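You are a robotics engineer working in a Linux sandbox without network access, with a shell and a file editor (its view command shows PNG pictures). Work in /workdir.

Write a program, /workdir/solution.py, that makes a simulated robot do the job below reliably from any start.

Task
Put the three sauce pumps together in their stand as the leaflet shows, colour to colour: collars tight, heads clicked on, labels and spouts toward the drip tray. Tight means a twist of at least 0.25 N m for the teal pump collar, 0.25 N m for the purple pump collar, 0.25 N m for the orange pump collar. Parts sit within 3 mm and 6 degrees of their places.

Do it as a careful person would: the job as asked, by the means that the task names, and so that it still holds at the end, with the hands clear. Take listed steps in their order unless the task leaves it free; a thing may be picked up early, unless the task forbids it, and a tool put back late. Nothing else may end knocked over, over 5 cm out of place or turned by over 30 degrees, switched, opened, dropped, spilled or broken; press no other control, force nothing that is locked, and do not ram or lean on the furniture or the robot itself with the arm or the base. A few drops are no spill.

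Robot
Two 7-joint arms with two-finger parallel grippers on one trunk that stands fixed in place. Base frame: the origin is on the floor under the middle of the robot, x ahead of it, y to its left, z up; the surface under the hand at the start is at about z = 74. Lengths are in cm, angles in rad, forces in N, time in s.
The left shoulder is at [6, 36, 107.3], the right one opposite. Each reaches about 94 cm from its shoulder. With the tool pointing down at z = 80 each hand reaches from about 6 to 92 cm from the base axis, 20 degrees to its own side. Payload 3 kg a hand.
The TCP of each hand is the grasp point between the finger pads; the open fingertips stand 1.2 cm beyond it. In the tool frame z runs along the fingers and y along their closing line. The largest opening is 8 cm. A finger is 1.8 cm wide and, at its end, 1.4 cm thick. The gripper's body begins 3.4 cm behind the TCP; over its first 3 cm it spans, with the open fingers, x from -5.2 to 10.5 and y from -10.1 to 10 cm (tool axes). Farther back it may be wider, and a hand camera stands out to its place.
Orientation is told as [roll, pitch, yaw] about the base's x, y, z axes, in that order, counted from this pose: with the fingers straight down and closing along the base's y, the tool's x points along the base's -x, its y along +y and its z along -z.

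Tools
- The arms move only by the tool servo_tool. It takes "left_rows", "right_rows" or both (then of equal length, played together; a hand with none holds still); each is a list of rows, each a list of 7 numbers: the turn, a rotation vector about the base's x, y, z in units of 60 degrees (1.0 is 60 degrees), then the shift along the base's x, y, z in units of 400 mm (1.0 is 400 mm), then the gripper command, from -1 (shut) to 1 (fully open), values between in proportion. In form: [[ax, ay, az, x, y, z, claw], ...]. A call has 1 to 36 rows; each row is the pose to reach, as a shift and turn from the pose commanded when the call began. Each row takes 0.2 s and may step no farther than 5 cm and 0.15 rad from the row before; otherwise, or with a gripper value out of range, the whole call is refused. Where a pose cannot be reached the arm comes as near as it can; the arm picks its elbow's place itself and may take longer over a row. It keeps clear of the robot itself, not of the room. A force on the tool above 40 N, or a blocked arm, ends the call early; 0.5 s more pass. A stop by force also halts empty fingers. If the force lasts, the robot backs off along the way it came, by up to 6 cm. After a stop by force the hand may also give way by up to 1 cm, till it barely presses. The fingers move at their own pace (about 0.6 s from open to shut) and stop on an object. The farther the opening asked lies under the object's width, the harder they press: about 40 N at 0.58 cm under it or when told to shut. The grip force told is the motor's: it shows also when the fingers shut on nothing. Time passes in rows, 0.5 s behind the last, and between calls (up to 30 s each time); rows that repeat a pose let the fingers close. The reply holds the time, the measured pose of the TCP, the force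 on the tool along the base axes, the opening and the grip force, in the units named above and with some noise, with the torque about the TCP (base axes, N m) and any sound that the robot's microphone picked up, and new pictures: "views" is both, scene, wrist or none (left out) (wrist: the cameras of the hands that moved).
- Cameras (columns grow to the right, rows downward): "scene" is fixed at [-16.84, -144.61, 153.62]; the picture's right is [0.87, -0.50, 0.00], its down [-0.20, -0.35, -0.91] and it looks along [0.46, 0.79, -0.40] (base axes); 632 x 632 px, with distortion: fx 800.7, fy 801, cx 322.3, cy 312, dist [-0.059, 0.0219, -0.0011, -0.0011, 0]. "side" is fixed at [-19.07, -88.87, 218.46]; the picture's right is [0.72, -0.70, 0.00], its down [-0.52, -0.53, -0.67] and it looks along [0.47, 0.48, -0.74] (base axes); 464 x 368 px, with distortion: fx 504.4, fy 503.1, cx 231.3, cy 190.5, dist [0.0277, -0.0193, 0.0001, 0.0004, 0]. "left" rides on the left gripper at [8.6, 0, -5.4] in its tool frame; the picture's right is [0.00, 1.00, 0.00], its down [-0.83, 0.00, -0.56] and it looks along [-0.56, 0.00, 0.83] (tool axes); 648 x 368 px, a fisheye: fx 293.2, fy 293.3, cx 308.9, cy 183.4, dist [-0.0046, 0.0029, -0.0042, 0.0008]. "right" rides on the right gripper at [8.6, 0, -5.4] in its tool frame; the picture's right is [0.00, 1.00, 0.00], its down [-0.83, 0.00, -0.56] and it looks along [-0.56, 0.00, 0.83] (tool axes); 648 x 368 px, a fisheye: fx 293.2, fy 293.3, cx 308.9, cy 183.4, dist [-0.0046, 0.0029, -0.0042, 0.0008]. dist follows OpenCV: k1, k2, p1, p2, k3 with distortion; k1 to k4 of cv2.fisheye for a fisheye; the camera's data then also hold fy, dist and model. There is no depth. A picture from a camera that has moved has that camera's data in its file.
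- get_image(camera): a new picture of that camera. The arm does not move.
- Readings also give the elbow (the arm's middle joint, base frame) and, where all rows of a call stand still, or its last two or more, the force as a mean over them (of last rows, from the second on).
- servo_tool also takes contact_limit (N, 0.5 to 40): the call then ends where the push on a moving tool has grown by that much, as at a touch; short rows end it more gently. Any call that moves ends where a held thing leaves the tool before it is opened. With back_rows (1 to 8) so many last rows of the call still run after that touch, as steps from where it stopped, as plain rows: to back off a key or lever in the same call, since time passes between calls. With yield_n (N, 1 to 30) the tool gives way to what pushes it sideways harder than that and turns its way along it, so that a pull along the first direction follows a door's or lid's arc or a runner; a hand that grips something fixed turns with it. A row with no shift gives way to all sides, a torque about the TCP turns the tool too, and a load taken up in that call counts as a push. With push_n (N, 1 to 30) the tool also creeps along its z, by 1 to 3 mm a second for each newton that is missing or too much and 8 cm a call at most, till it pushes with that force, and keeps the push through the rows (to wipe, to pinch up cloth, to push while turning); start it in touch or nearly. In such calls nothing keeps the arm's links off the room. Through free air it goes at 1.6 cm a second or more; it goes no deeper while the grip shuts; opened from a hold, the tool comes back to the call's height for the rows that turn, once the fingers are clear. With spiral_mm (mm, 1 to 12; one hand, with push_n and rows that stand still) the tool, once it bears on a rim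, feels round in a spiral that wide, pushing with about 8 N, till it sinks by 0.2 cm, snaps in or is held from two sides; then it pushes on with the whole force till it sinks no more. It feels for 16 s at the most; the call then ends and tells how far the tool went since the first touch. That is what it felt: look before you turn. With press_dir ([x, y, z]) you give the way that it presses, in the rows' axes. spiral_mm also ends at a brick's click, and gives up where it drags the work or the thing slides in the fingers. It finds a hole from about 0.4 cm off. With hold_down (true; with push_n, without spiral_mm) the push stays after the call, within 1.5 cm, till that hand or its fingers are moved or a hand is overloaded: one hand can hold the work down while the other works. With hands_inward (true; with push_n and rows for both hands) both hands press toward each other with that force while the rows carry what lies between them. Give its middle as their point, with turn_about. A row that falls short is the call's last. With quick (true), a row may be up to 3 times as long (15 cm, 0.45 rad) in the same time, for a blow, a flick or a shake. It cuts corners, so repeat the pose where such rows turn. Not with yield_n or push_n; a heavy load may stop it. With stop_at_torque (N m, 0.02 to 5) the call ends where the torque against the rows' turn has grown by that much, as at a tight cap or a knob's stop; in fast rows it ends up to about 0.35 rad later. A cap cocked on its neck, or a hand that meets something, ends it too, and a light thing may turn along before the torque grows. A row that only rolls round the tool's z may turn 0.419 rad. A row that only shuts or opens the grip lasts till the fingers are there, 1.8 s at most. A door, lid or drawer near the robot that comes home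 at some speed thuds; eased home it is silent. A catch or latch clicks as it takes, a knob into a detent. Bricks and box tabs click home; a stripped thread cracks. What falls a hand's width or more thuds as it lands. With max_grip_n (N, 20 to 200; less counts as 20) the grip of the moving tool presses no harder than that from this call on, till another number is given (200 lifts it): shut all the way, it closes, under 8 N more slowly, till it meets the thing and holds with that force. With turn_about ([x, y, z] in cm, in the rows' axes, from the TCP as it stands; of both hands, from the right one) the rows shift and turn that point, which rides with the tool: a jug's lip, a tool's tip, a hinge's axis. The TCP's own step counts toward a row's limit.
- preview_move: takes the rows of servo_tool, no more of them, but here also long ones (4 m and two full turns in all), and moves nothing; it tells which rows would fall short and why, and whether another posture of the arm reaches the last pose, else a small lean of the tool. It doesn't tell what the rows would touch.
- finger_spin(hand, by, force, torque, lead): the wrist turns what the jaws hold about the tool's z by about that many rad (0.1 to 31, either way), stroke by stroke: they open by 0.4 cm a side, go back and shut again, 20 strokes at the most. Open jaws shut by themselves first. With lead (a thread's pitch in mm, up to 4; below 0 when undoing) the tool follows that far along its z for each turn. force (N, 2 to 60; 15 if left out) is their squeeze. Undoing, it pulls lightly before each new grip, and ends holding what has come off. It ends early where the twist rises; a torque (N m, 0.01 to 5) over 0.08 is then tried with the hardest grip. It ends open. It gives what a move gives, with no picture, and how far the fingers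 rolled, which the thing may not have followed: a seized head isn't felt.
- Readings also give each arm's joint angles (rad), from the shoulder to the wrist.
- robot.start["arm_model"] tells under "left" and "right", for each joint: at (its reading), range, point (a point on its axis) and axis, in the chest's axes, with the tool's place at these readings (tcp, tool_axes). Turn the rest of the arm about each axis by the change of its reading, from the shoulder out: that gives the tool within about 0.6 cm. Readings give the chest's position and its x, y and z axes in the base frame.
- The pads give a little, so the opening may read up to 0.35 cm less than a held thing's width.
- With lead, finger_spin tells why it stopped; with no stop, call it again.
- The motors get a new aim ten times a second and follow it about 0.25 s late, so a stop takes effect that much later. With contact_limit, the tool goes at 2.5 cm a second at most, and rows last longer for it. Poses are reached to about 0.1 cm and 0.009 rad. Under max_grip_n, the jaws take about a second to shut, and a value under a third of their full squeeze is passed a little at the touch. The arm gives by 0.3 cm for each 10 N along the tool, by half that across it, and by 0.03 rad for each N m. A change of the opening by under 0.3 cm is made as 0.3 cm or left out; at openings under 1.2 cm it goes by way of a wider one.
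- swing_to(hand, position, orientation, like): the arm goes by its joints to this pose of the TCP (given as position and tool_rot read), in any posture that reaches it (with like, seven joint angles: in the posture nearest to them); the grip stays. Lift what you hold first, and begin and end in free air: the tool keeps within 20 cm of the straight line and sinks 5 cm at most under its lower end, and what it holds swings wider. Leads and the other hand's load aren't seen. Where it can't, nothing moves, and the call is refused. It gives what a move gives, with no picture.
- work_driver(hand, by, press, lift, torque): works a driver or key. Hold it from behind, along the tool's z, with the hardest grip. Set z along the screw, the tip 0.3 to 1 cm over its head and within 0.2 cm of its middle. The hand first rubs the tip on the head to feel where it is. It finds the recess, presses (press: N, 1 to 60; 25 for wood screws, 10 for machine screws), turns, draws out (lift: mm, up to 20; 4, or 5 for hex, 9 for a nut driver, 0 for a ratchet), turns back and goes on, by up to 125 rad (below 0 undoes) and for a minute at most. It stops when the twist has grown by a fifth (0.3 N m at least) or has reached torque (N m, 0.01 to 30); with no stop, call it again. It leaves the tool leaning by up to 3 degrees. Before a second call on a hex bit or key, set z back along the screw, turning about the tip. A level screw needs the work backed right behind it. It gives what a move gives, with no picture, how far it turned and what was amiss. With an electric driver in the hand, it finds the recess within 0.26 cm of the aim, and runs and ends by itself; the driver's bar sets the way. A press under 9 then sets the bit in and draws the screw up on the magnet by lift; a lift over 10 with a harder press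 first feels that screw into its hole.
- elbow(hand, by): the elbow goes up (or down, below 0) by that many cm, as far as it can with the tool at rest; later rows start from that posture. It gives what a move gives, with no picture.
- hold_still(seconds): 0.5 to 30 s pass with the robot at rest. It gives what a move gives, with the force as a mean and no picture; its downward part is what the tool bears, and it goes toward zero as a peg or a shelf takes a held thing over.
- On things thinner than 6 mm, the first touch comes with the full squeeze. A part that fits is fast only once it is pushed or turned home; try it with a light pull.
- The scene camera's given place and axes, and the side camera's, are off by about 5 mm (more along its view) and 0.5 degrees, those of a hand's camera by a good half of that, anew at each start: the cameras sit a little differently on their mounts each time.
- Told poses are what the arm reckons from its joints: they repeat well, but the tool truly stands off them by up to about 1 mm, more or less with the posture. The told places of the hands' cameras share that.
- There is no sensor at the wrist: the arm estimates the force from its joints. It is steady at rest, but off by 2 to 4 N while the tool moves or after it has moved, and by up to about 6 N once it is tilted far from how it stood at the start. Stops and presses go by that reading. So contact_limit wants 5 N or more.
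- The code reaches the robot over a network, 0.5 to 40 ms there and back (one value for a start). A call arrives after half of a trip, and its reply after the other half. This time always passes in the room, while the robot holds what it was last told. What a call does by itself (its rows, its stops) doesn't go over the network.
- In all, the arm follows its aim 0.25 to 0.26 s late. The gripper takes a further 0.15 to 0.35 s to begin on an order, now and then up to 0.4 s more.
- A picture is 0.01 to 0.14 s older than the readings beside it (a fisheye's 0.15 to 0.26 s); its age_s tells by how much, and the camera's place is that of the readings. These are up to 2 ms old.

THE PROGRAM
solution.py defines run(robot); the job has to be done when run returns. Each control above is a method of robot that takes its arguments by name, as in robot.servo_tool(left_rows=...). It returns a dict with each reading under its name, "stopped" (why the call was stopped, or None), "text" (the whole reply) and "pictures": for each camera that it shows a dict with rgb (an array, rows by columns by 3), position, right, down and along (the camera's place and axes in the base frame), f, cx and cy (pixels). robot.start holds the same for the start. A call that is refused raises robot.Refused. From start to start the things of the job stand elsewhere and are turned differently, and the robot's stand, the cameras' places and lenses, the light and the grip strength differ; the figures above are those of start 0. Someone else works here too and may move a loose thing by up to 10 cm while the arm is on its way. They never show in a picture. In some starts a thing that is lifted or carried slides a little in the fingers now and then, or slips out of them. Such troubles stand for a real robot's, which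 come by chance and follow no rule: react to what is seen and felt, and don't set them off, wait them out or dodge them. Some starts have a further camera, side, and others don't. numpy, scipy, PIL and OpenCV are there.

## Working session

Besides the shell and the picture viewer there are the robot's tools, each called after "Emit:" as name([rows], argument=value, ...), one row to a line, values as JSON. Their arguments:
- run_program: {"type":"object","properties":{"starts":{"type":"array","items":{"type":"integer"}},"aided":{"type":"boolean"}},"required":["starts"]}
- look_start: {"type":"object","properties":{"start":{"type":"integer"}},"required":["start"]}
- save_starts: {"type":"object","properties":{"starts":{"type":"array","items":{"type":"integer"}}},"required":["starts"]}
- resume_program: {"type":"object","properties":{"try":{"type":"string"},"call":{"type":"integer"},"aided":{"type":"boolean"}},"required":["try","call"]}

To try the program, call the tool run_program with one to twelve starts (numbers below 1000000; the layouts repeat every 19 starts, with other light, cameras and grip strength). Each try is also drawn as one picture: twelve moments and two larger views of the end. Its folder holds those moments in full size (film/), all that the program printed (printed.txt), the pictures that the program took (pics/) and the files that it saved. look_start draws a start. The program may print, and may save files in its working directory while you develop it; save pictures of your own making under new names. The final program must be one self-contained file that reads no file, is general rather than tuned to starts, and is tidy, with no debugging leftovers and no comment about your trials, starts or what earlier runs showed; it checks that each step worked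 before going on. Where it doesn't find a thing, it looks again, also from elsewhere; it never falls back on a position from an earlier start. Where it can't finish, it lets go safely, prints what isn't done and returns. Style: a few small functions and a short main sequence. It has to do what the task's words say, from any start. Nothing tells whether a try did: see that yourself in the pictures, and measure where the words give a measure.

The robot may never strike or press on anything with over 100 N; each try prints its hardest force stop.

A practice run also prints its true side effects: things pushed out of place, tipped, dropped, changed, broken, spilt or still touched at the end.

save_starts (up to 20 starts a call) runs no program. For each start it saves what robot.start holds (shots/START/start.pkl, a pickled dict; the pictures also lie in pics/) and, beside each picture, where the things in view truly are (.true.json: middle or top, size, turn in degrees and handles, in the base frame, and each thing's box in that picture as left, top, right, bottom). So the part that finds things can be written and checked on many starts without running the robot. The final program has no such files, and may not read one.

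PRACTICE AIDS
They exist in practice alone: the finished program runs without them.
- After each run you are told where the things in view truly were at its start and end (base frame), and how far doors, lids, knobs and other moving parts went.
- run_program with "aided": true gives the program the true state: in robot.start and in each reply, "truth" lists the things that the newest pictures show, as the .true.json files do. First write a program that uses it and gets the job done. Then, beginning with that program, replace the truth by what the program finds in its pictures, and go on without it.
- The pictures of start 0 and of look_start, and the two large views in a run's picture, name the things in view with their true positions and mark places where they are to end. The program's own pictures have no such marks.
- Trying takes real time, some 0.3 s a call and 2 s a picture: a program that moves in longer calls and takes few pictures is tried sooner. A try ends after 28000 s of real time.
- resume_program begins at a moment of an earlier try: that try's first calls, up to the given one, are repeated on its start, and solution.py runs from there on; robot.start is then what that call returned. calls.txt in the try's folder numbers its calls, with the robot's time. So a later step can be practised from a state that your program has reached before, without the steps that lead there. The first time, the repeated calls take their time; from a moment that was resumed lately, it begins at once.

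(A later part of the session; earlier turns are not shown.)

Emit:
run_program(starts=[123,124,125,126,127,128,129,130,131,132,115,117], aided=true)

```text
start 123: the program ran to its end; ended at 885 s after 329 calls; force stops 0; side effects: none; picture: runs/023_start123/film.png
truly, at the start (base frame, cm): teal tasting bottle middle [72.3, 32.4, 80.6], turned -116.0 degrees; teal pump tube middle [77.9, -32.4, 82.8], turned 90.0 degrees; purple tasting bottle middle [67.2, 46.3, 80.6], turned 81.0 degrees; purple pump tube middle [77.8, -16.8, 82.8], turned 90.0 degrees; orange tasting bottle middle [76.9, 44.6, 80.6], turned -179.0 degrees; orange pump tube middle [77.9, -24.6, 82.8], turned 90.0 degrees; steel drip tray middle [55.5, 34.9, 76.0], turned -117.0 degrees; teal pump collar middle [67.5, -28.7, 76.2], turned -122.0 degrees; teal pump head middle [63.6, -11.8, 75.3], turned 87.0 degrees; purple pump collar middle [71.2, -35.0, 76.2], turned -102.0 degrees; purple pump head middle [59.0, -24.7, 76.5], turned -90.0 degrees; orange pump collar middle [69.8, -16.9, 76.2], turned 90.0 degrees; orange pump head middle [59.0, -32.5, 76.5], turned -90.0 degrees; grey bottle board middle [67.3, 36.0, 74.6], turned -90.0 degrees; grey parts board middle [67.4, -24.7, 79.6], turned -90.0 degrees; pump stand middle [67.0, 6.0, 75.5], turned -90.0 degrees
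truly, at the end (base frame, cm): teal tasting bottle middle [70.1, 14.5, 80.4], turned -88.0 degrees; teal pump tube middle [70.2, 14.5, 83.4], turned 114.0 degrees; purple tasting bottle middle [70.1, 6.1, 80.4], turned -89.0 degrees; purple pump tube middle [70.2, 6.1, 83.4], turned 112.0 degrees; orange tasting bottle middle [70.1, -2.5, 80.4], turned -90.0 degrees; orange pump tube middle [70.2, -2.4, 83.4], turned 119.0 degrees; steel drip tray middle [63.3, 6.1, 75.8], turned -90.0 degrees; teal pump collar middle [70.1, 14.5, 85.4], turned 87.0 degrees; teal pump head middle [63.6, -11.8, 75.3], turned 87.0 degrees; purple pump collar middle [70.1, 6.1, 85.4], turned 76.0 degrees; purple pump head middle [67.8, 6.1, 89.9], turned -90.0 degrees; orange pump collar middle [70.1, -2.5, 85.4], turned -55.0 degrees; orange pump head middle [67.8, -2.5, 89.9], turned -90.0 degrees; grey bottle board middle [67.3, 36.0, 74.6], turned -90.0 degrees; grey parts board middle [67.4, -24.7, 79.6], turned -90.0 degrees
no hand can get at the teal head
no hand can get at the teal head
no hand can get at the teal head
no hand can get at the teal head
no hand can get at the teal head
no hand can get at the teal head
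Not done: teal head

start 124: the program ran to its end; ended at 987 s after 399 calls; force stops 0; side effects: none; picture: runs/023_start124/film.png
truly, at the start (base frame, cm): teal tasting bottle middle [80.5, 42.2, 80.6], turned -102.0 degrees; teal pump tube middle [83.0, -36.9, 82.8], turned 92.0 degrees; purple tasting bottle middle [79.4, 25.0, 80.6], turned 2.0 degrees; purple pump tube middle [82.5, -21.3, 82.8], turned 92.0 degrees; orange tasting bottle middle [71.3, 40.8, 80.6], turned -170.0 degrees; orange pump tube middle [82.8, -29.1, 82.8], turned 92.0 degrees; steel drip tray middle [63.7, 35.5, 76.0], turned -83.0 degrees; teal pump collar middle [74.8, -31.2, 76.2], turned -59.0 degrees; teal pump head middle [67.3, -21.7, 76.5], turned -147.0 degrees; purple pump collar middle [72.2, -38.3, 76.2], turned 100.0 degrees; purple pump head middle [63.9, -29.7, 76.5], turned -88.0 degrees; orange pump collar middle [74.2, -16.3, 75.8], turned 134.0 degrees; orange pump head middle [64.2, -37.5, 76.5], turned -88.0 degrees; grey parts board middle [72.3, -29.5, 79.6], turned -88.0 degrees; grey bottle board middle [72.6, 31.8, 74.6], turned -87.0 degrees; pump stand middle [72.0, 1.0, 75.5], turned -90.0 degrees
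truly, at the end (base frame, cm): teal tasting bottle middle [75.1, 9.6, 80.4], turned -90.0 degrees; teal pump tube middle [75.1, 9.5, 83.4], turned 143.0 degrees; purple tasting bottle middle [75.1, 1.0, 80.4], turned -89.0 degrees; purple pump tube middle [75.1, 1.1, 83.4], turned 128.0 degrees; orange tasting bottle middle [75.1, -7.4, 80.4], turned -89.0 degrees; orange pump tube middle [75.2, -7.5, 83.4], turned 135.0 degrees; steel drip tray middle [68.4, 1.0, 75.8], turned -90.0 degrees; teal pump collar middle [75.1, 9.6, 85.4], turned 138.0 degrees; teal pump head middle [72.8, 9.4, 89.9], turned -88.0 degrees; purple pump collar middle [75.1, 1.0, 85.4], turned -75.0 degrees; purple pump head middle [72.8, 1.1, 89.9], turned -89.0 degrees; orange pump collar middle [75.1, -7.4, 85.4], turned -128.0 degrees; orange pump head middle [72.9, -7.5, 89.9], turned -90.0 degrees; grey bottle board middle [72.6, 31.8, 74.6], turned -87.0 degrees
the orange bottle slipped out of the fingers
the orange bottle is not where it was
All three pumps stand assembled.

start 125: the program ran to its end; ended at 1078 s after 412 calls; force stops 0; side effects: none; picture: runs/023_start125/film.png
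truly, at the start (base frame, cm): teal tasting bottle middle [75.8, 27.0, 80.6], turned -92.0 degrees; teal pump tube middle [82.8, -41.8, 82.8], turned 90.0 degrees; purple tasting bottle middle [66.9, 14.6, 80.6], turned -22.0 degrees; purple pump tube middle [82.8, -26.2, 82.8], turned 90.0 degrees; orange tasting bottle middle [85.9, 25.0, 80.6], turned 84.0 degrees; orange pump tube middle [82.8, -34.0, 82.8], turned 90.0 degrees; steel drip tray middle [58.0, 25.7, 76.0], turned 88.0 degrees; teal pump collar middle [74.8, -34.0, 76.2], turned 90.0 degrees; teal pump head middle [65.2, -25.9, 76.5], turned -73.0 degrees; purple pump collar middle [72.0, -42.5, 76.2], turned 31.0 degrees; purple pump head middle [63.9, -34.0, 76.5], turned -90.0 degrees; orange pump collar middle [73.8, -25.9, 76.2], turned 169.0 degrees; orange pump head middle [63.9, -41.8, 76.5], turned -90.0 degrees; grey bottle board middle [72.3, 26.0, 74.6], turned -90.0 degrees; pump stand middle [72.0, -4.0, 75.5], turned -90.0 degrees
truly, at the end (base frame, cm): teal tasting bottle middle [75.0, 4.5, 80.4], turned -91.0 degrees; teal pump tube middle [75.0, 4.5, 83.4], turned 90.0 degrees; purple tasting bottle middle [75.0, -4.1, 80.4], turned -89.0 degrees; purple pump tube middle [74.9, -4.1, 83.4], turned 102.0 degrees; orange tasting bottle middle [74.9, -12.5, 80.4], turned -91.0 degrees; orange pump tube middle [75.0, -12.5, 83.4], turned 117.0 degrees; steel drip tray middle [68.2, -4.1, 75.8], turned 89.0 degrees; teal pump collar middle [75.0, 4.5, 85.4], turned -44.0 degrees; teal pump head middle [72.6, 4.4, 89.9], turned -89.0 degrees; purple pump collar middle [75.0, -4.1, 85.4], turned -114.0 degrees; purple pump head middle [72.8, -30.1, 76.1], turned -166.0 degrees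; orange pump collar middle [74.9, -12.5, 85.4], turned 45.0 degrees; orange pump head middle [72.7, -12.5, 90.0], turned -90.0 degrees; grey parts board middle [72.3, -34.0, 79.6], turned -90.0 degrees
the purple head is not where it was
no hand can get at the purple head
no hand can get at the purple head
no hand can get at the purple head
no hand can get at the purple head
no hand can get at the purple head
Not done: purple head

start 126: the program ran to its end; ended at 787 s after 296 calls; force stops 0; side effects: none; picture: runs/023_start126/film.png
truly, at the start (base frame, cm): teal tasting bottle middle [74.5, 41.7, 80.6], turned 78.0 degrees; teal pump tube middle [77.8, -36.8, 82.8], turned 90.0 degrees; purple tasting bottle middle [76.8, 30.2, 80.6], turned -52.0 degrees; purple pump tube middle [77.8, -21.2, 82.8], turned 90.0 degrees; orange tasting bottle middle [64.3, 41.4, 80.6], turned -170.0 degrees; orange pump tube middle [77.8, -29.0, 82.8], turned 90.0 degrees; steel drip tray middle [53.6, 30.3, 76.0], turned -6.0 degrees; teal pump collar middle [72.7, -27.8, 76.2], turned -177.0 degrees; teal pump head middle [58.9, -21.2, 76.5], turned -90.0 degrees; purple pump collar middle [68.3, -41.7, 75.9], turned 159.0 degrees; purple pump head middle [59.1, -29.3, 76.5], turned 167.0 degrees; orange pump collar middle [63.1, -15.9, 75.8], turned -99.0 degrees; orange pump head middle [58.9, -36.8, 76.5], turned -90.0 degrees; pump stand middle [67.0, 1.0, 75.5], turned -90.0 degrees; grey bottle board middle [68.0, 31.2, 74.6], turned -91.0 degrees; grey parts board middle [67.3, -29.0, 79.6], turned -90.0 degrees
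truly, at the end (base frame, cm): teal tasting bottle middle [70.1, 9.6, 80.4], turned -90.0 degrees; teal pump tube middle [70.1, 9.5, 83.4], turned 123.0 degrees; purple tasting bottle middle [70.1, 1.0, 80.4], turned -89.0 degrees; purple pump tube middle [70.1, 1.0, 83.4], turned 100.0 degrees; orange tasting bottle middle [70.1, -7.5, 80.4], turned -89.0 degrees; orange pump tube middle [70.2, -7.5, 83.4], turned 90.0 degrees; steel drip tray middle [63.4, 1.0, 75.8], turned -91.0 degrees; teal pump collar middle [70.1, 9.6, 85.4], turned 34.0 degrees; teal pump head middle [67.8, 9.5, 89.9], turned -90.0 degrees; purple pump collar middle [70.1, 1.0, 85.4], turned -86.0 degrees; purple pump head middle [67.8, 1.0, 89.9], turned -90.0 degrees; orange pump collar middle [70.1, -7.5, 85.4], turned 31.0 degrees; orange pump head middle [67.8, -7.5, 89.9], turned -90.0 degrees; grey bottle board middle [68.0, 31.2, 74.6], turned -91.0 degrees; grey parts board middle [67.3, -29.0, 79.6], turned -90.0 degrees
All three pumps stand assembled.

start 127: the program ran to its end; ended at 916 s after 336 calls; force stops 0; side effects: none; picture: runs/023_start127/film.png
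truly, at the start (base frame, cm): teal tasting bottle middle [79.4, 33.4, 80.6], turned 58.0 degrees; teal pump tube middle [77.8, -36.8, 82.8], turned 90.0 degrees; purple tasting bottle middle [67.9, 18.3, 80.6], turned -87.0 degrees; purple pump tube middle [77.8, -21.2, 82.8], turned 90.0 degrees; orange tasting bottle middle [70.8, 35.7, 80.6], turned 58.0 degrees; orange pump tube middle [77.8, -29.0, 82.8], turned 90.0 degrees; steel drip tray middle [52.9, 33.2, 76.0], turned 63.0 degrees; teal pump collar middle [71.6, -29.9, 76.2], turned 23.0 degrees; teal pump head middle [58.9, -21.2, 76.5], turned -90.0 degrees; purple pump collar middle [72.2, -37.3, 76.2], turned 134.0 degrees; purple pump head middle [58.9, -29.0, 76.5], turned -90.0 degrees; orange pump collar middle [67.5, -16.0, 75.8], turned -169.0 degrees; orange pump head middle [61.2, -36.9, 76.5], turned -62.0 degrees; grey parts board middle [67.3, -29.0, 79.6], turned -90.0 degrees; pump stand middle [67.0, 1.0, 75.5], turned -90.0 degrees; grey bottle board middle [67.2, 30.0, 74.6], turned -88.0 degrees
truly, at the end (base frame, cm): teal tasting bottle middle [70.1, 9.6, 80.4], turned -90.0 degrees; teal pump tube middle [70.1, 9.5, 83.4], turned 130.0 degrees; purple tasting bottle middle [70.0, 1.0, 80.4], turned -91.0 degrees; purple pump tube middle [70.0, 1.0, 83.4], turned 104.0 degrees; orange tasting bottle middle [70.0, -7.5, 80.4], turned -90.0 degrees; orange pump tube middle [70.0, -7.5, 83.4], turned 96.0 degrees; steel drip tray middle [63.4, 0.9, 75.8], turned 89.0 degrees; teal pump collar middle [70.1, 9.6, 85.4], turned -146.0 degrees; teal pump head middle [67.8, 9.5, 89.9], turned -89.0 degrees; purple pump collar middle [70.0, 1.0, 85.4], turned -13.0 degrees; purple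 pump head middle [67.6, 1.0, 89.9], turned -90.0 degrees; orange pump collar middle [70.0, -7.5, 85.4], turned -52.0 degrees; orange pump head middle [67.6, -7.5, 89.9], turned -90.0 degrees; grey bottle board middle [67.2, 30.0, 74.6], turned -88.0 degrees; grey parts board middle [67.3, -29.0, 79.6], turned -90.0 degrees
All three pumps stand assembled.

start 128: the program ran to its end; ended at 822 s after 309 calls; force stops 0; side effects: none; picture: runs/023_start128/film.png
truly, at the start (base frame, cm): teal tasting bottle middle [69.2, 28.6, 80.6], turned -105.0 degrees; teal pump tube middle [77.8, -46.8, 82.8], turned 90.0 degrees; purple tasting bottle middle [79.1, 12.0, 80.6], turned -122.0 degrees; purple pump tube middle [77.8, -31.2, 82.8], turned 90.0 degrees; orange tasting bottle middle [80.9, 29.7, 80.6], turned -96.0 degrees; orange pump tube middle [77.8, -39.0, 82.8], turned 90.0 degrees; steel drip tray middle [53.8, 18.9, 76.0], turned -146.0 degrees; teal pump collar middle [71.9, -39.7, 76.2], turned -80.0 degrees; teal pump head middle [58.9, -31.2, 76.5], turned -90.0 degrees; purple pump collar middle [66.8, -50.1, 76.2], turned -161.0 degrees; purple pump head middle [59.5, -39.9, 76.5], turned -134.0 degrees; orange pump collar middle [67.2, -28.6, 76.2], turned -34.0 degrees; orange pump head middle [59.0, -46.8, 76.5], turned -90.0 degrees; grey bottle board middle [67.6, 22.1, 74.6], turned -87.0 degrees; pump stand middle [67.0, -9.0, 75.5], turned -90.0 degrees; grey parts board middle [67.3, -39.0, 79.6], turned -90.0 degrees
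truly, at the end (base frame, cm): teal tasting bottle middle [70.1, -0.4, 80.4], turned -89.0 degrees; teal pump tube middle [70.1, -0.5, 83.4], turned 93.0 degrees; purple tasting bottle middle [70.1, -9.0, 80.4], turned -90.0 degrees; purple pump tube middle [70.2, -9.0, 83.4], turned 97.0 degrees; orange tasting bottle middle [70.1, -17.4, 80.4], turned -90.0 degrees; orange pump tube middle [70.2, -17.4, 83.4], turned 63.0 degrees; steel drip tray middle [63.5, -9.0, 75.8], turned -90.0 degrees; teal pump collar middle [70.1, -0.4, 85.4], turned 131.0 degrees; teal pump head middle [67.8, -0.4, 89.9], turned -91.0 degrees; purple pump collar middle [70.1, -9.0, 85.4], turned 47.0 degrees; purple pump head middle [67.9, -9.0, 89.9], turned -90.0 degrees; orange pump collar middle [70.1, -17.4, 85.4], turned 147.0 degrees; orange pump head middle [67.8, -17.5, 89.9], turned -89.0 degrees; grey parts board middle [67.3, -39.0, 79.6], turned -90.0 degrees
All three pumps stand assembled.

start 129: the program ran to its end; ended at 828 s after 307 calls; force stops 0; side effects: none; picture: runs/023_start129/film.png
truly, at the start (base frame, cm): teal tasting bottle middle [68.8, 37.4, 80.6], turned 120.0 degrees; teal pump tube middle [77.8, -31.8, 82.8], turned 90.0 degrees; purple tasting bottle middle [76.5, 27.5, 80.6], turned -162.0 degrees; purple pump tube middle [77.8, -16.2, 82.8], turned 90.0 degrees; orange tasting bottle middle [71.1, 46.9, 80.6], turned -135.0 degrees; orange pump tube middle [77.8, -24.0, 82.8], turned 90.0 degrees; steel drip tray middle [54.8, 37.5, 76.0], turned 103.0 degrees; teal pump collar middle [65.7, -22.2, 76.2], turned -65.0 degrees; teal pump head middle [60.6, -13.2, 76.5], turned -84.0 degrees; purple pump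 collar middle [69.8, -31.8, 76.2], turned 90.0 degrees; purple pump head middle [59.6, -20.3, 76.5], turned -176.0 degrees; orange pump collar middle [69.2, -13.0, 76.2], turned -99.0 degrees; orange pump head middle [61.6, -37.3, 76.5], turned -33.0 degrees; pump stand middle [67.0, 6.0, 75.5], turned -90.0 degrees; grey bottle board middle [67.3, 36.0, 74.6], turned -90.0 degrees; pump leaflet middle [93.6, 8.0, 87.3], turned -91.0 degrees
truly, at the end (base frame, cm): teal tasting bottle middle [70.1, 14.4, 80.4], turned -90.0 degrees; teal pump tube middle [70.0, 14.5, 83.4], turned 125.0 degrees; purple tasting bottle middle [70.2, 6.0, 80.4], turned -90.0 degrees; purple pump tube middle [70.2, 6.0, 83.4], turned 115.0 degrees; orange tasting bottle middle [70.2, -2.4, 80.4], turned -90.0 degrees; orange pump tube middle [70.2, -2.5, 83.4], turned 144.0 degrees; steel drip tray middle [63.4, 5.9, 75.8], turned 90.0 degrees; teal pump collar middle [70.1, 14.4, 85.4], turned 130.0 degrees; teal pump head middle [67.7, 14.5, 89.9], turned -91.0 degrees; purple pump collar middle [70.2, 6.0, 85.4], turned -44.0 degrees; purple pump head middle [67.9, 6.0, 89.8], turned -91.0 degrees; orange pump collar middle [70.2, -2.4, 85.4], turned 169.0 degrees; orange pump head middle [67.8, -2.5, 89.9], turned -90.0 degrees; grey bottle board middle [67.3, 36.0, 74.6], turned -90.0 degrees; grey parts board middle [67.3, -24.0, 79.6], turned -90.0 degrees
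the tray is not where it was
All three pumps stand assembled.

start 130: the program ran to its end; ended at 1055 s after 365 calls; force stops 0; side effects: none; picture: runs/023_start130/film.png
truly, at the start (base frame, cm): teal tasting bottle middle [80.5, 37.5, 80.6], turned 160.0 degrees; teal pump tube middle [77.4, -29.2, 82.8], turned 88.0 degrees; purple tasting bottle middle [70.7, 37.2, 80.6], turned 91.0 degrees; purple pump tube middle [78.0, -13.6, 82.8], turned 88.0 degrees; orange tasting bottle middle [73.1, 47.2, 80.6], turned 12.0 degrees; orange pump tube middle [77.7, -21.4, 82.8], turned 88.0 degrees; steel drip tray middle [53.8, 32.3, 76.0], turned -107.0 degrees; teal pump collar middle [66.6, -22.2, 76.2], turned -97.0 degrees; teal pump head middle [62.3, -11.5, 76.5], turned -91.0 degrees; purple pump collar middle [69.8, -34.3, 75.8], turned 104.0 degrees; purple pump head middle [58.8, -20.7, 76.5], turned -92.0 degrees; orange pump collar middle [70.4, -11.4, 76.2], turned -44.0 degrees; orange pump head middle [62.5, -31.3, 76.5], turned -40.0 degrees; grey bottle board middle [67.9, 36.1, 74.6], turned -87.0 degrees; pump stand middle [67.0, 6.0, 75.5], turned -90.0 degrees; grey parts board middle [67.2, -21.0, 79.6], turned -92.0 degrees
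truly, at the end (base frame, cm): teal tasting bottle middle [70.2, 14.6, 80.4], turned -90.0 degrees; teal pump tube middle [70.1, 14.6, 83.4], turned 106.0 degrees; purple tasting bottle middle [70.1, 6.1, 80.4], turned -90.0 degrees; purple pump tube middle [70.2, 6.1, 83.4], turned 105.0 degrees; orange tasting bottle middle [70.1, -2.4, 80.4], turned -90.0 degrees; orange pump tube middle [70.1, -2.4, 83.4], turned 88.0 degrees; steel drip tray middle [63.5, 6.1, 75.8], turned -91.0 degrees; teal pump collar middle [70.2, 14.6, 85.4], turned 102.0 degrees; teal pump head middle [67.7, 14.6, 89.9], turned -90.0 degrees; purple pump collar middle [70.1, 6.1, 85.4], turned -109.0 degrees; purple pump head middle [67.8, 6.1, 89.9], turned -90.0 degrees; orange pump collar middle [70.1, -2.4, 85.4], turned 175.0 degrees; orange pump head middle [67.8, -2.4, 89.9], turned -90.0 degrees; grey bottle board middle [67.9, 36.1, 74.6], turned -87.0 degrees
All three pumps stand assembled.

start 131: the program ran to its end; ended at 2537 s after 1094 calls; force stops 1, the hardest at 40 N; side effects: none; picture: runs/023_start131/film.png
truly, at the start (base frame, cm): teal tasting bottle middle [79.6, 42.0, 80.6], turned -123.0 degrees; teal pump tube middle [77.8, -31.8, 82.8], turned 90.0 degrees; purple tasting bottle middle [69.0, 31.5, 80.6], turned -142.0 degrees; purple pump tube middle [77.8, -16.2, 82.8], turned 90.0 degrees; orange tasting bottle middle [81.2, 32.8, 80.6], turned -114.0 degrees; orange pump tube middle [77.8, -24.0, 82.8], turned 90.0 degrees; steel drip tray middle [61.1, 39.1, 76.0], turned 82.0 degrees; teal pump collar middle [69.1, -22.6, 76.2], turned 44.0 degrees; teal pump head middle [58.9, -16.2, 76.5], turned -90.0 degrees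; purple pump collar middle [67.8, -31.7, 76.2], turned 8.0 degrees; purple pump head middle [58.9, -24.0, 76.5], turned -90.0 degrees; orange pump collar middle [71.3, -13.5, 76.2], turned 87.0 degrees; orange pump head middle [58.9, -31.8, 76.5], turned -90.0 degrees; grey bottle board middle [67.0, 36.4, 74.6], turned -93.0 degrees; grey parts board middle [67.3, -24.0, 79.6], turned -90.0 degrees; pump stand middle [67.0, 6.0, 75.5], turned -90.0 degrees
truly, at the end (base frame, cm): teal tasting bottle middle [69.1, 20.1, 79.3], turned 91.0 degrees; teal pump tube middle [69.1, 23.5, 77.8], turned -173.0 degrees; purple tasting bottle middle [62.7, 7.7, 79.4], turned -149.0 degrees; purple pump tube middle [61.2, 10.2, 79.2], turned 31.0 degrees; orange tasting bottle middle [69.9, -2.2, 80.4], turned -89.0 degrees; orange pump tube middle [69.9, -2.2, 83.4], turned 150.0 degrees; steel drip tray middle [62.9, 5.9, 75.8], turned 91.0 degrees; teal pump collar middle [69.1, 25.6, 77.4], turned -28.0 degrees; teal pump head middle [58.9, -16.2, 76.5], turned -90.0 degrees; purple pump collar middle [60.1, 11.9, 79.2], turned -112.0 degrees; purple pump head middle [58.9, -24.0, 76.5], turned -90.0 degrees; orange pump collar middle [69.9, -2.2, 85.4], turned -20.0 degrees; orange pump head middle [67.6, -2.2, 90.0], turned -90.0 degrees; grey bottle board middle [67.0, 36.4, 74.6], turned -93.0 degrees; grey parts board middle [67.3, -24.0, 79.6], turned -90.0 degrees
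the tray is not where it was
the purple collar does not go in
something is in the way under the purple collar
the purple collar does not go in
the purple collar does not go in
the purple collar does not go in
the purple collar does not go in
left arm: stopped in row 12 (left hand): the force on the tool passed its limit at 40 N (the readings are from after the stop); the commanded pose is now the measured one
something is in the way under the purple collar
the teal collar does not go in
something is in the way under the teal collar
the teal collar is not to be seen
the teal collar is not to be seen
the teal collar is not to be seen
the teal collar is not to be seen
the teal collar is not to be seen
no hand can get at the tray
no hand can get at the tray
no hand can get at the tray
no hand can get at the tray
no hand can get at the tray
no hand can get at the tray
Not done: tray, purple collar, teal collar, purple head, teal head

start 132: the program ran to its end; ended at 821 s after 299 calls; force stops 0; side effects: none; picture: runs/023_start132/film.png
truly, at the start (base frame, cm): teal tasting bottle middle [79.4, 33.3, 80.6], turned 146.0 degrees; teal pump tube middle [77.8, -31.8, 82.8], turned 90.0 degrees; purple tasting bottle middle [65.1, 26.2, 80.6], turned -117.0 degrees; purple pump tube middle [77.8, -16.2, 82.8], turned 90.0 degrees; orange tasting bottle middle [79.3, 42.6, 80.6], turned 177.0 degrees; orange pump tube middle [77.8, -24.0, 82.8], turned 90.0 degrees; steel drip tray middle [57.5, 38.5, 76.0], turned 86.0 degrees; teal pump collar middle [69.8, -24.0, 76.2], turned 90.0 degrees; teal pump head middle [58.9, -16.2, 76.5], turned -90.0 degrees; purple pump collar middle [69.8, -31.8, 76.2], turned 90.0 degrees; purple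 pump head middle [58.9, -24.0, 76.5], turned -90.0 degrees; orange pump collar middle [68.5, -14.6, 76.2], turned 162.0 degrees; orange pump head middle [58.9, -31.8, 76.5], turned -90.0 degrees; grey bottle board middle [68.0, 34.8, 74.6], turned -91.0 degrees; grey parts board middle [67.3, -24.0, 79.6], turned -90.0 degrees; pump stand middle [67.0, 6.0, 75.5], turned -90.0 degrees
truly, at the end (base frame, cm): teal tasting bottle middle [69.9, 14.5, 80.4], turned -91.0 degrees; teal pump tube middle [69.9, 14.5, 83.4], turned 103.0 degrees; purple tasting bottle middle [69.9, 6.1, 80.4], turned -90.0 degrees; purple pump tube middle [69.9, 6.1, 83.4], turned 79.0 degrees; orange tasting bottle middle [69.9, -2.5, 80.4], turned -90.0 degrees; orange pump tube middle [69.8, -2.5, 83.4], turned 95.0 degrees; steel drip tray middle [63.1, 6.2, 75.8], turned 89.0 degrees; teal pump collar middle [69.9, 14.5, 85.4], turned -77.0 degrees; teal pump head middle [67.5, 14.5, 89.9], turned -91.0 degrees; purple pump collar middle [69.9, 6.1, 85.4], turned -42.0 degrees; purple pump head middle [67.6, 6.0, 89.9], turned -89.0 degrees; orange pump collar middle [69.9, -2.5, 85.4], turned 60.0 degrees; orange pump head middle [67.4, -2.5, 89.8], turned -90.0 degrees; grey bottle board middle [68.0, 34.8, 74.6], turned -91.0 degrees; grey parts board middle [67.3, -24.0, 79.6], turned -90.0 degrees
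no hand can get at the tray
no hand can get at the tray
no hand can get at the tray
All three pumps stand assembled.

start 115: the program ran to its end; ended at 963 s after 387 calls; force stops 0; side effects: none; picture: runs/023_start115/film.png
truly, at the start (base frame, cm): teal tasting bottle middle [79.6, 43.9, 80.6], turned -117.0 degrees; teal pump tube middle [77.8, -31.8, 82.8], turned 90.0 degrees; purple tasting bottle middle [77.0, 35.9, 80.6], turned -90.0 degrees; purple pump tube middle [77.8, -16.2, 82.8], turned 90.0 degrees; orange tasting bottle middle [67.5, 43.7, 80.6], turned 67.0 degrees; orange pump tube middle [77.8, -24.0, 82.8], turned 90.0 degrees; steel drip tray middle [53.4, 29.5, 76.0], turned -5.0 degrees; teal pump collar middle [69.8, -24.0, 76.2], turned 90.0 degrees; teal pump head middle [58.9, -16.2, 76.5], turned -90.0 degrees; purple pump collar middle [71.1, -32.3, 76.2], turned 126.0 degrees; purple pump head middle [60.9, -21.8, 76.5], turned 64.0 degrees; orange pump collar middle [72.3, -11.2, 75.9], turned 166.0 degrees; orange pump head middle [58.9, -31.8, 76.5], turned -90.0 degrees; grey parts board middle [67.3, -24.0, 79.6], turned -90.0 degrees; grey bottle board middle [67.7, 33.6, 74.6], turned -88.0 degrees; pump stand middle [67.0, 6.0, 75.5], turned -90.0 degrees
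truly, at the end (base frame, cm): teal tasting bottle middle [70.1, 14.4, 80.4], turned -90.0 degrees; teal pump tube middle [70.1, 14.4, 83.4], turned 140.0 degrees; purple tasting bottle middle [70.2, 5.9, 80.4], turned -90.0 degrees; purple pump tube middle [70.2, 6.0, 83.4], turned 101.0 degrees; orange tasting bottle middle [70.1, -2.6, 80.4], turned -90.0 degrees; orange pump tube middle [70.2, -2.5, 83.4], turned 125.0 degrees; steel drip tray middle [63.4, 5.7, 76.1], turned -90.0 degrees; teal pump collar middle [70.1, 14.4, 85.4], turned -63.0 degrees; teal pump head middle [67.8, 14.5, 89.9], turned -92.0 degrees; purple pump collar middle [70.2, 5.9, 85.4], turned -63.0 degrees; purple pump head middle [67.8, 6.0, 89.9], turned -90.0 degrees; orange pump collar middle [70.1, -2.6, 85.4], turned -95.0 degrees; orange pump head middle [67.8, -2.5, 89.9], turned -90.0 degrees; grey bottle board middle [67.7, 33.6, 74.6], turned -88.0 degrees; grey parts board middle [67.3, -24.0, 79.6], turned -90.0 degrees
the purple collar is not where it was
the fingers met something over the purple collar
no hand can get at the tray
no hand can get at the tray
no hand can get at the tray
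no hand can get at the tray
no hand can get at the tray
no hand can get at the tray
Not done: tray

start 117: the program ran to its end; ended at 1358 s after 517 calls; force stops 0; side effects: none; picture: runs/023_start117/film.png
truly, at the start (base frame, cm): teal tasting bottle middle [85.4, 31.7, 80.6], turned -12.0 degrees; teal pump tube middle [82.8, -41.8, 82.8], turned 90.0 degrees; purple tasting bottle middle [73.0, 15.8, 80.6], turned -174.0 degrees; purple pump tube middle [82.8, -26.2, 82.8], turned 90.0 degrees; orange tasting bottle middle [73.6, 45.6, 76.6], turned -158.0 degrees; orange pump tube middle [82.8, -34.0, 82.8], turned 90.0 degrees; steel drip tray middle [64.3, 26.3, 76.0], turned -89.0 degrees; teal pump collar middle [73.2, -44.7, 76.2], turned -49.0 degrees; teal pump head middle [75.2, -32.4, 76.5], turned -2.0 degrees; purple pump collar middle [66.2, -47.2, 75.7], turned 73.0 degrees; purple pump head middle [65.3, -33.3, 76.5], turned 34.0 degrees; orange pump collar middle [73.2, -21.3, 76.0], turned 106.0 degrees; orange pump head middle [64.0, -41.8, 76.5], turned -90.0 degrees; grey bottle board middle [73.3, 26.4, 74.6], turned -89.0 degrees; grey parts board middle [72.3, -34.0, 79.6], turned -90.0 degrees; pump stand middle [72.0, -4.0, 75.5], turned -90.0 degrees
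truly, at the end (base frame, cm): teal tasting bottle middle [75.1, 4.5, 80.4], turned -89.0 degrees; teal pump tube middle [75.0, 4.5, 83.4], turned 106.0 degrees; purple tasting bottle middle [75.0, -4.0, 80.4], turned -91.0 degrees; purple pump tube middle [74.9, -4.0, 83.4], turned 79.0 degrees; orange tasting bottle middle [74.8, -12.5, 80.4], turned -91.0 degrees; orange pump tube middle [74.8, -12.6, 83.4], turned 84.0 degrees; steel drip tray middle [68.3, -3.9, 75.8], turned -91.0 degrees; teal pump collar middle [75.1, 4.5, 85.4], turned 123.0 degrees; teal pump head middle [48.2, -12.9, 75.0], turned 81.0 degrees; purple pump collar middle [75.0, -4.0, 85.4], turned -149.0 degrees; purple pump head middle [72.5, -4.0, 89.8], turned -90.0 degrees; orange pump collar middle [74.8, -12.5, 85.4], turned -145.0 degrees; orange pump head middle [72.5, -12.6, 89.9], turned -90.0 degrees; grey parts board middle [72.3, -34.0, 79.6], turned -90.0 degrees
the orange tube slipped out of the fingers
the orange head is not where it was
the left arm fell short
the left arm fell short
the left arm fell short
the left arm fell short
the left arm fell short
the left arm fell short
Not done: teal head
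```

```bash
cd /workdir; ls; wc -l src/*; ls runs | tail -20; cat dev/brief.sh; cat dev/hooks.py
```

```text
build.sh
data
dev
final.py
pics
runs
shots
solution.py
src
src_016
src_020
start0
tmp
tools.py
  219 src/a_geometry.py
  194 src/b_vision.py
  167 src/c_search.py
  165 src/d_arm.py
  169 src/e_scene.py
  154 src/f_plan.py
  314 src/g_steps.py
 1382 total
021_start100
021_start110
021_start113
021_start95
022_start104
022_start105
022_start106
022_start107
023_start115
023_start117
023_start123
023_start124
023_start125
023_start126
023_start127
023_start128
023_start129
023_start130
023_start131
023_start132
#!/bin/bash
# brief.sh RUN : the notable lines of a log
grep -E "TROUBLE|stage |heard|since the first|inspect|scan|near" runs/$1/log.txt | awk 'NR>13' | cut -c1-${2:-170} | uniq -f3 | head -${3:-40}


# ---------------------------------------------------------------- DEV HOOKS
import pickle as _pk, time as _time, os as _os
np.set_printoptions(precision=2, suppress=True, linewidth=220)
_LOG = open('log.txt', 'w')
DEV = dict(n=0, truth={}, t=0.0, calls=0)
_view_init = View.__init__
def _init(self, picture, arm):
    _view_init(self, picture, arm)
    DEV['n'] += 1; self.n = DEV['n']
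    p = {k: v for k, v in picture.items() if k != 'rgb'}
    p.update(p=arm.pose[:3, 3].copy(), R=arm.pose[:3, :3].copy(), width=arm.width, hand=arm.name, mount=arm.mount.copy(), t=DEV['t'],
             truth=DEV.get('last'), load=str(arm.load.part) if arm.load else None, hold=arm.load.hold if arm.load else None)
    p['png'] = cv2.imencode('.png', np.asarray(picture['rgb']))[1]
    _os.makedirs('v', exist_ok=True)
    _pk.dump(p, open(f'v/{self.n:03d}.pkl', 'wb'))
View.__init__ = _init
def _note(reply):
    if reply.get('truth'):
        DEV['last'] = reply['truth']
        DEV['truth'].update({t['name']: t for t in reply['truth']})
def _look(self):
    reply = self.robot.get_image(camera=self.name); _note(reply); DEV['calls'] += 1
    return View(reply['pictures'][self.name], self)
Arm.look = _look
_read = Arm.read
def _read2(self, reply):
    _read(self, reply); DEV['t'] = reply['time']; DEV['calls'] += 1
    notes = [l[:200] for l in reply['text'].split('\n') if not l.startswith(('time', 'left_', 'right_', 'chest')) and 'joints allow' not in l and 'stops so far' not in l and 'changed by as much as was asked' not in l]
    if notes or DEV.get('verbose'):
        log(f"      [{self.name} p={self.pose[:3, 3]} w={self.width} F={self.force}]", notes)
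    return reply
Arm.read = _read2
NAMES = {'bottle': '{} tasting bottle', 'collar': '{} pump collar', 'head': '{} pump head', 'tube': '{} pump tube', 'tray': 'steel drip tray', 'stand': 'pump stand'}
MID = {'bottle': [0, 0, 5.4], 'collar': [0, 0, 1], 'head': [-2.35, 0, 1.3], 'tube': [0, 0, -2.4], 'tray': [0, 0, .8], 'stand': [0, 0, 1.5]}
def truth_pose(thing):
    t = DEV['truth'].get(NAMES[thing.kind].format(thing.colour))
    if t: return shift(*t['centre']) @ turn('z', t['yaw'] + 90) @ shift(*-np.array(MID[thing.kind]))
def err(thing, pose=None):
    pose = thing.pose if pose is None else pose
    t = DEV['truth'].get(NAMES[thing.kind].format(thing.colour))
    s = f"{carry(pose, MID[thing.kind])} yaw {heading(pose):.1f} tilt {tilt(pose):.1f}"
    if t:
        per = {'tray': 180, 'head': 360, 'bottle': 360, 'stand': 360}.get(thing.kind)
        dy = (heading(pose) - t['yaw'] - 90 + per / 2) % per - per / 2 if per else 0
        s += f" ERR {carry(pose, MID[thing.kind]) - t['centre']} yaw {dy:.1f} truetilt {t['tilt']}"
    return s
def log(*a):
    print(f"{DEV['t']:6.1f} c{DEV['calls'] - 2} v{DEV['n']}", *a, flush=True, file=_LOG)
```

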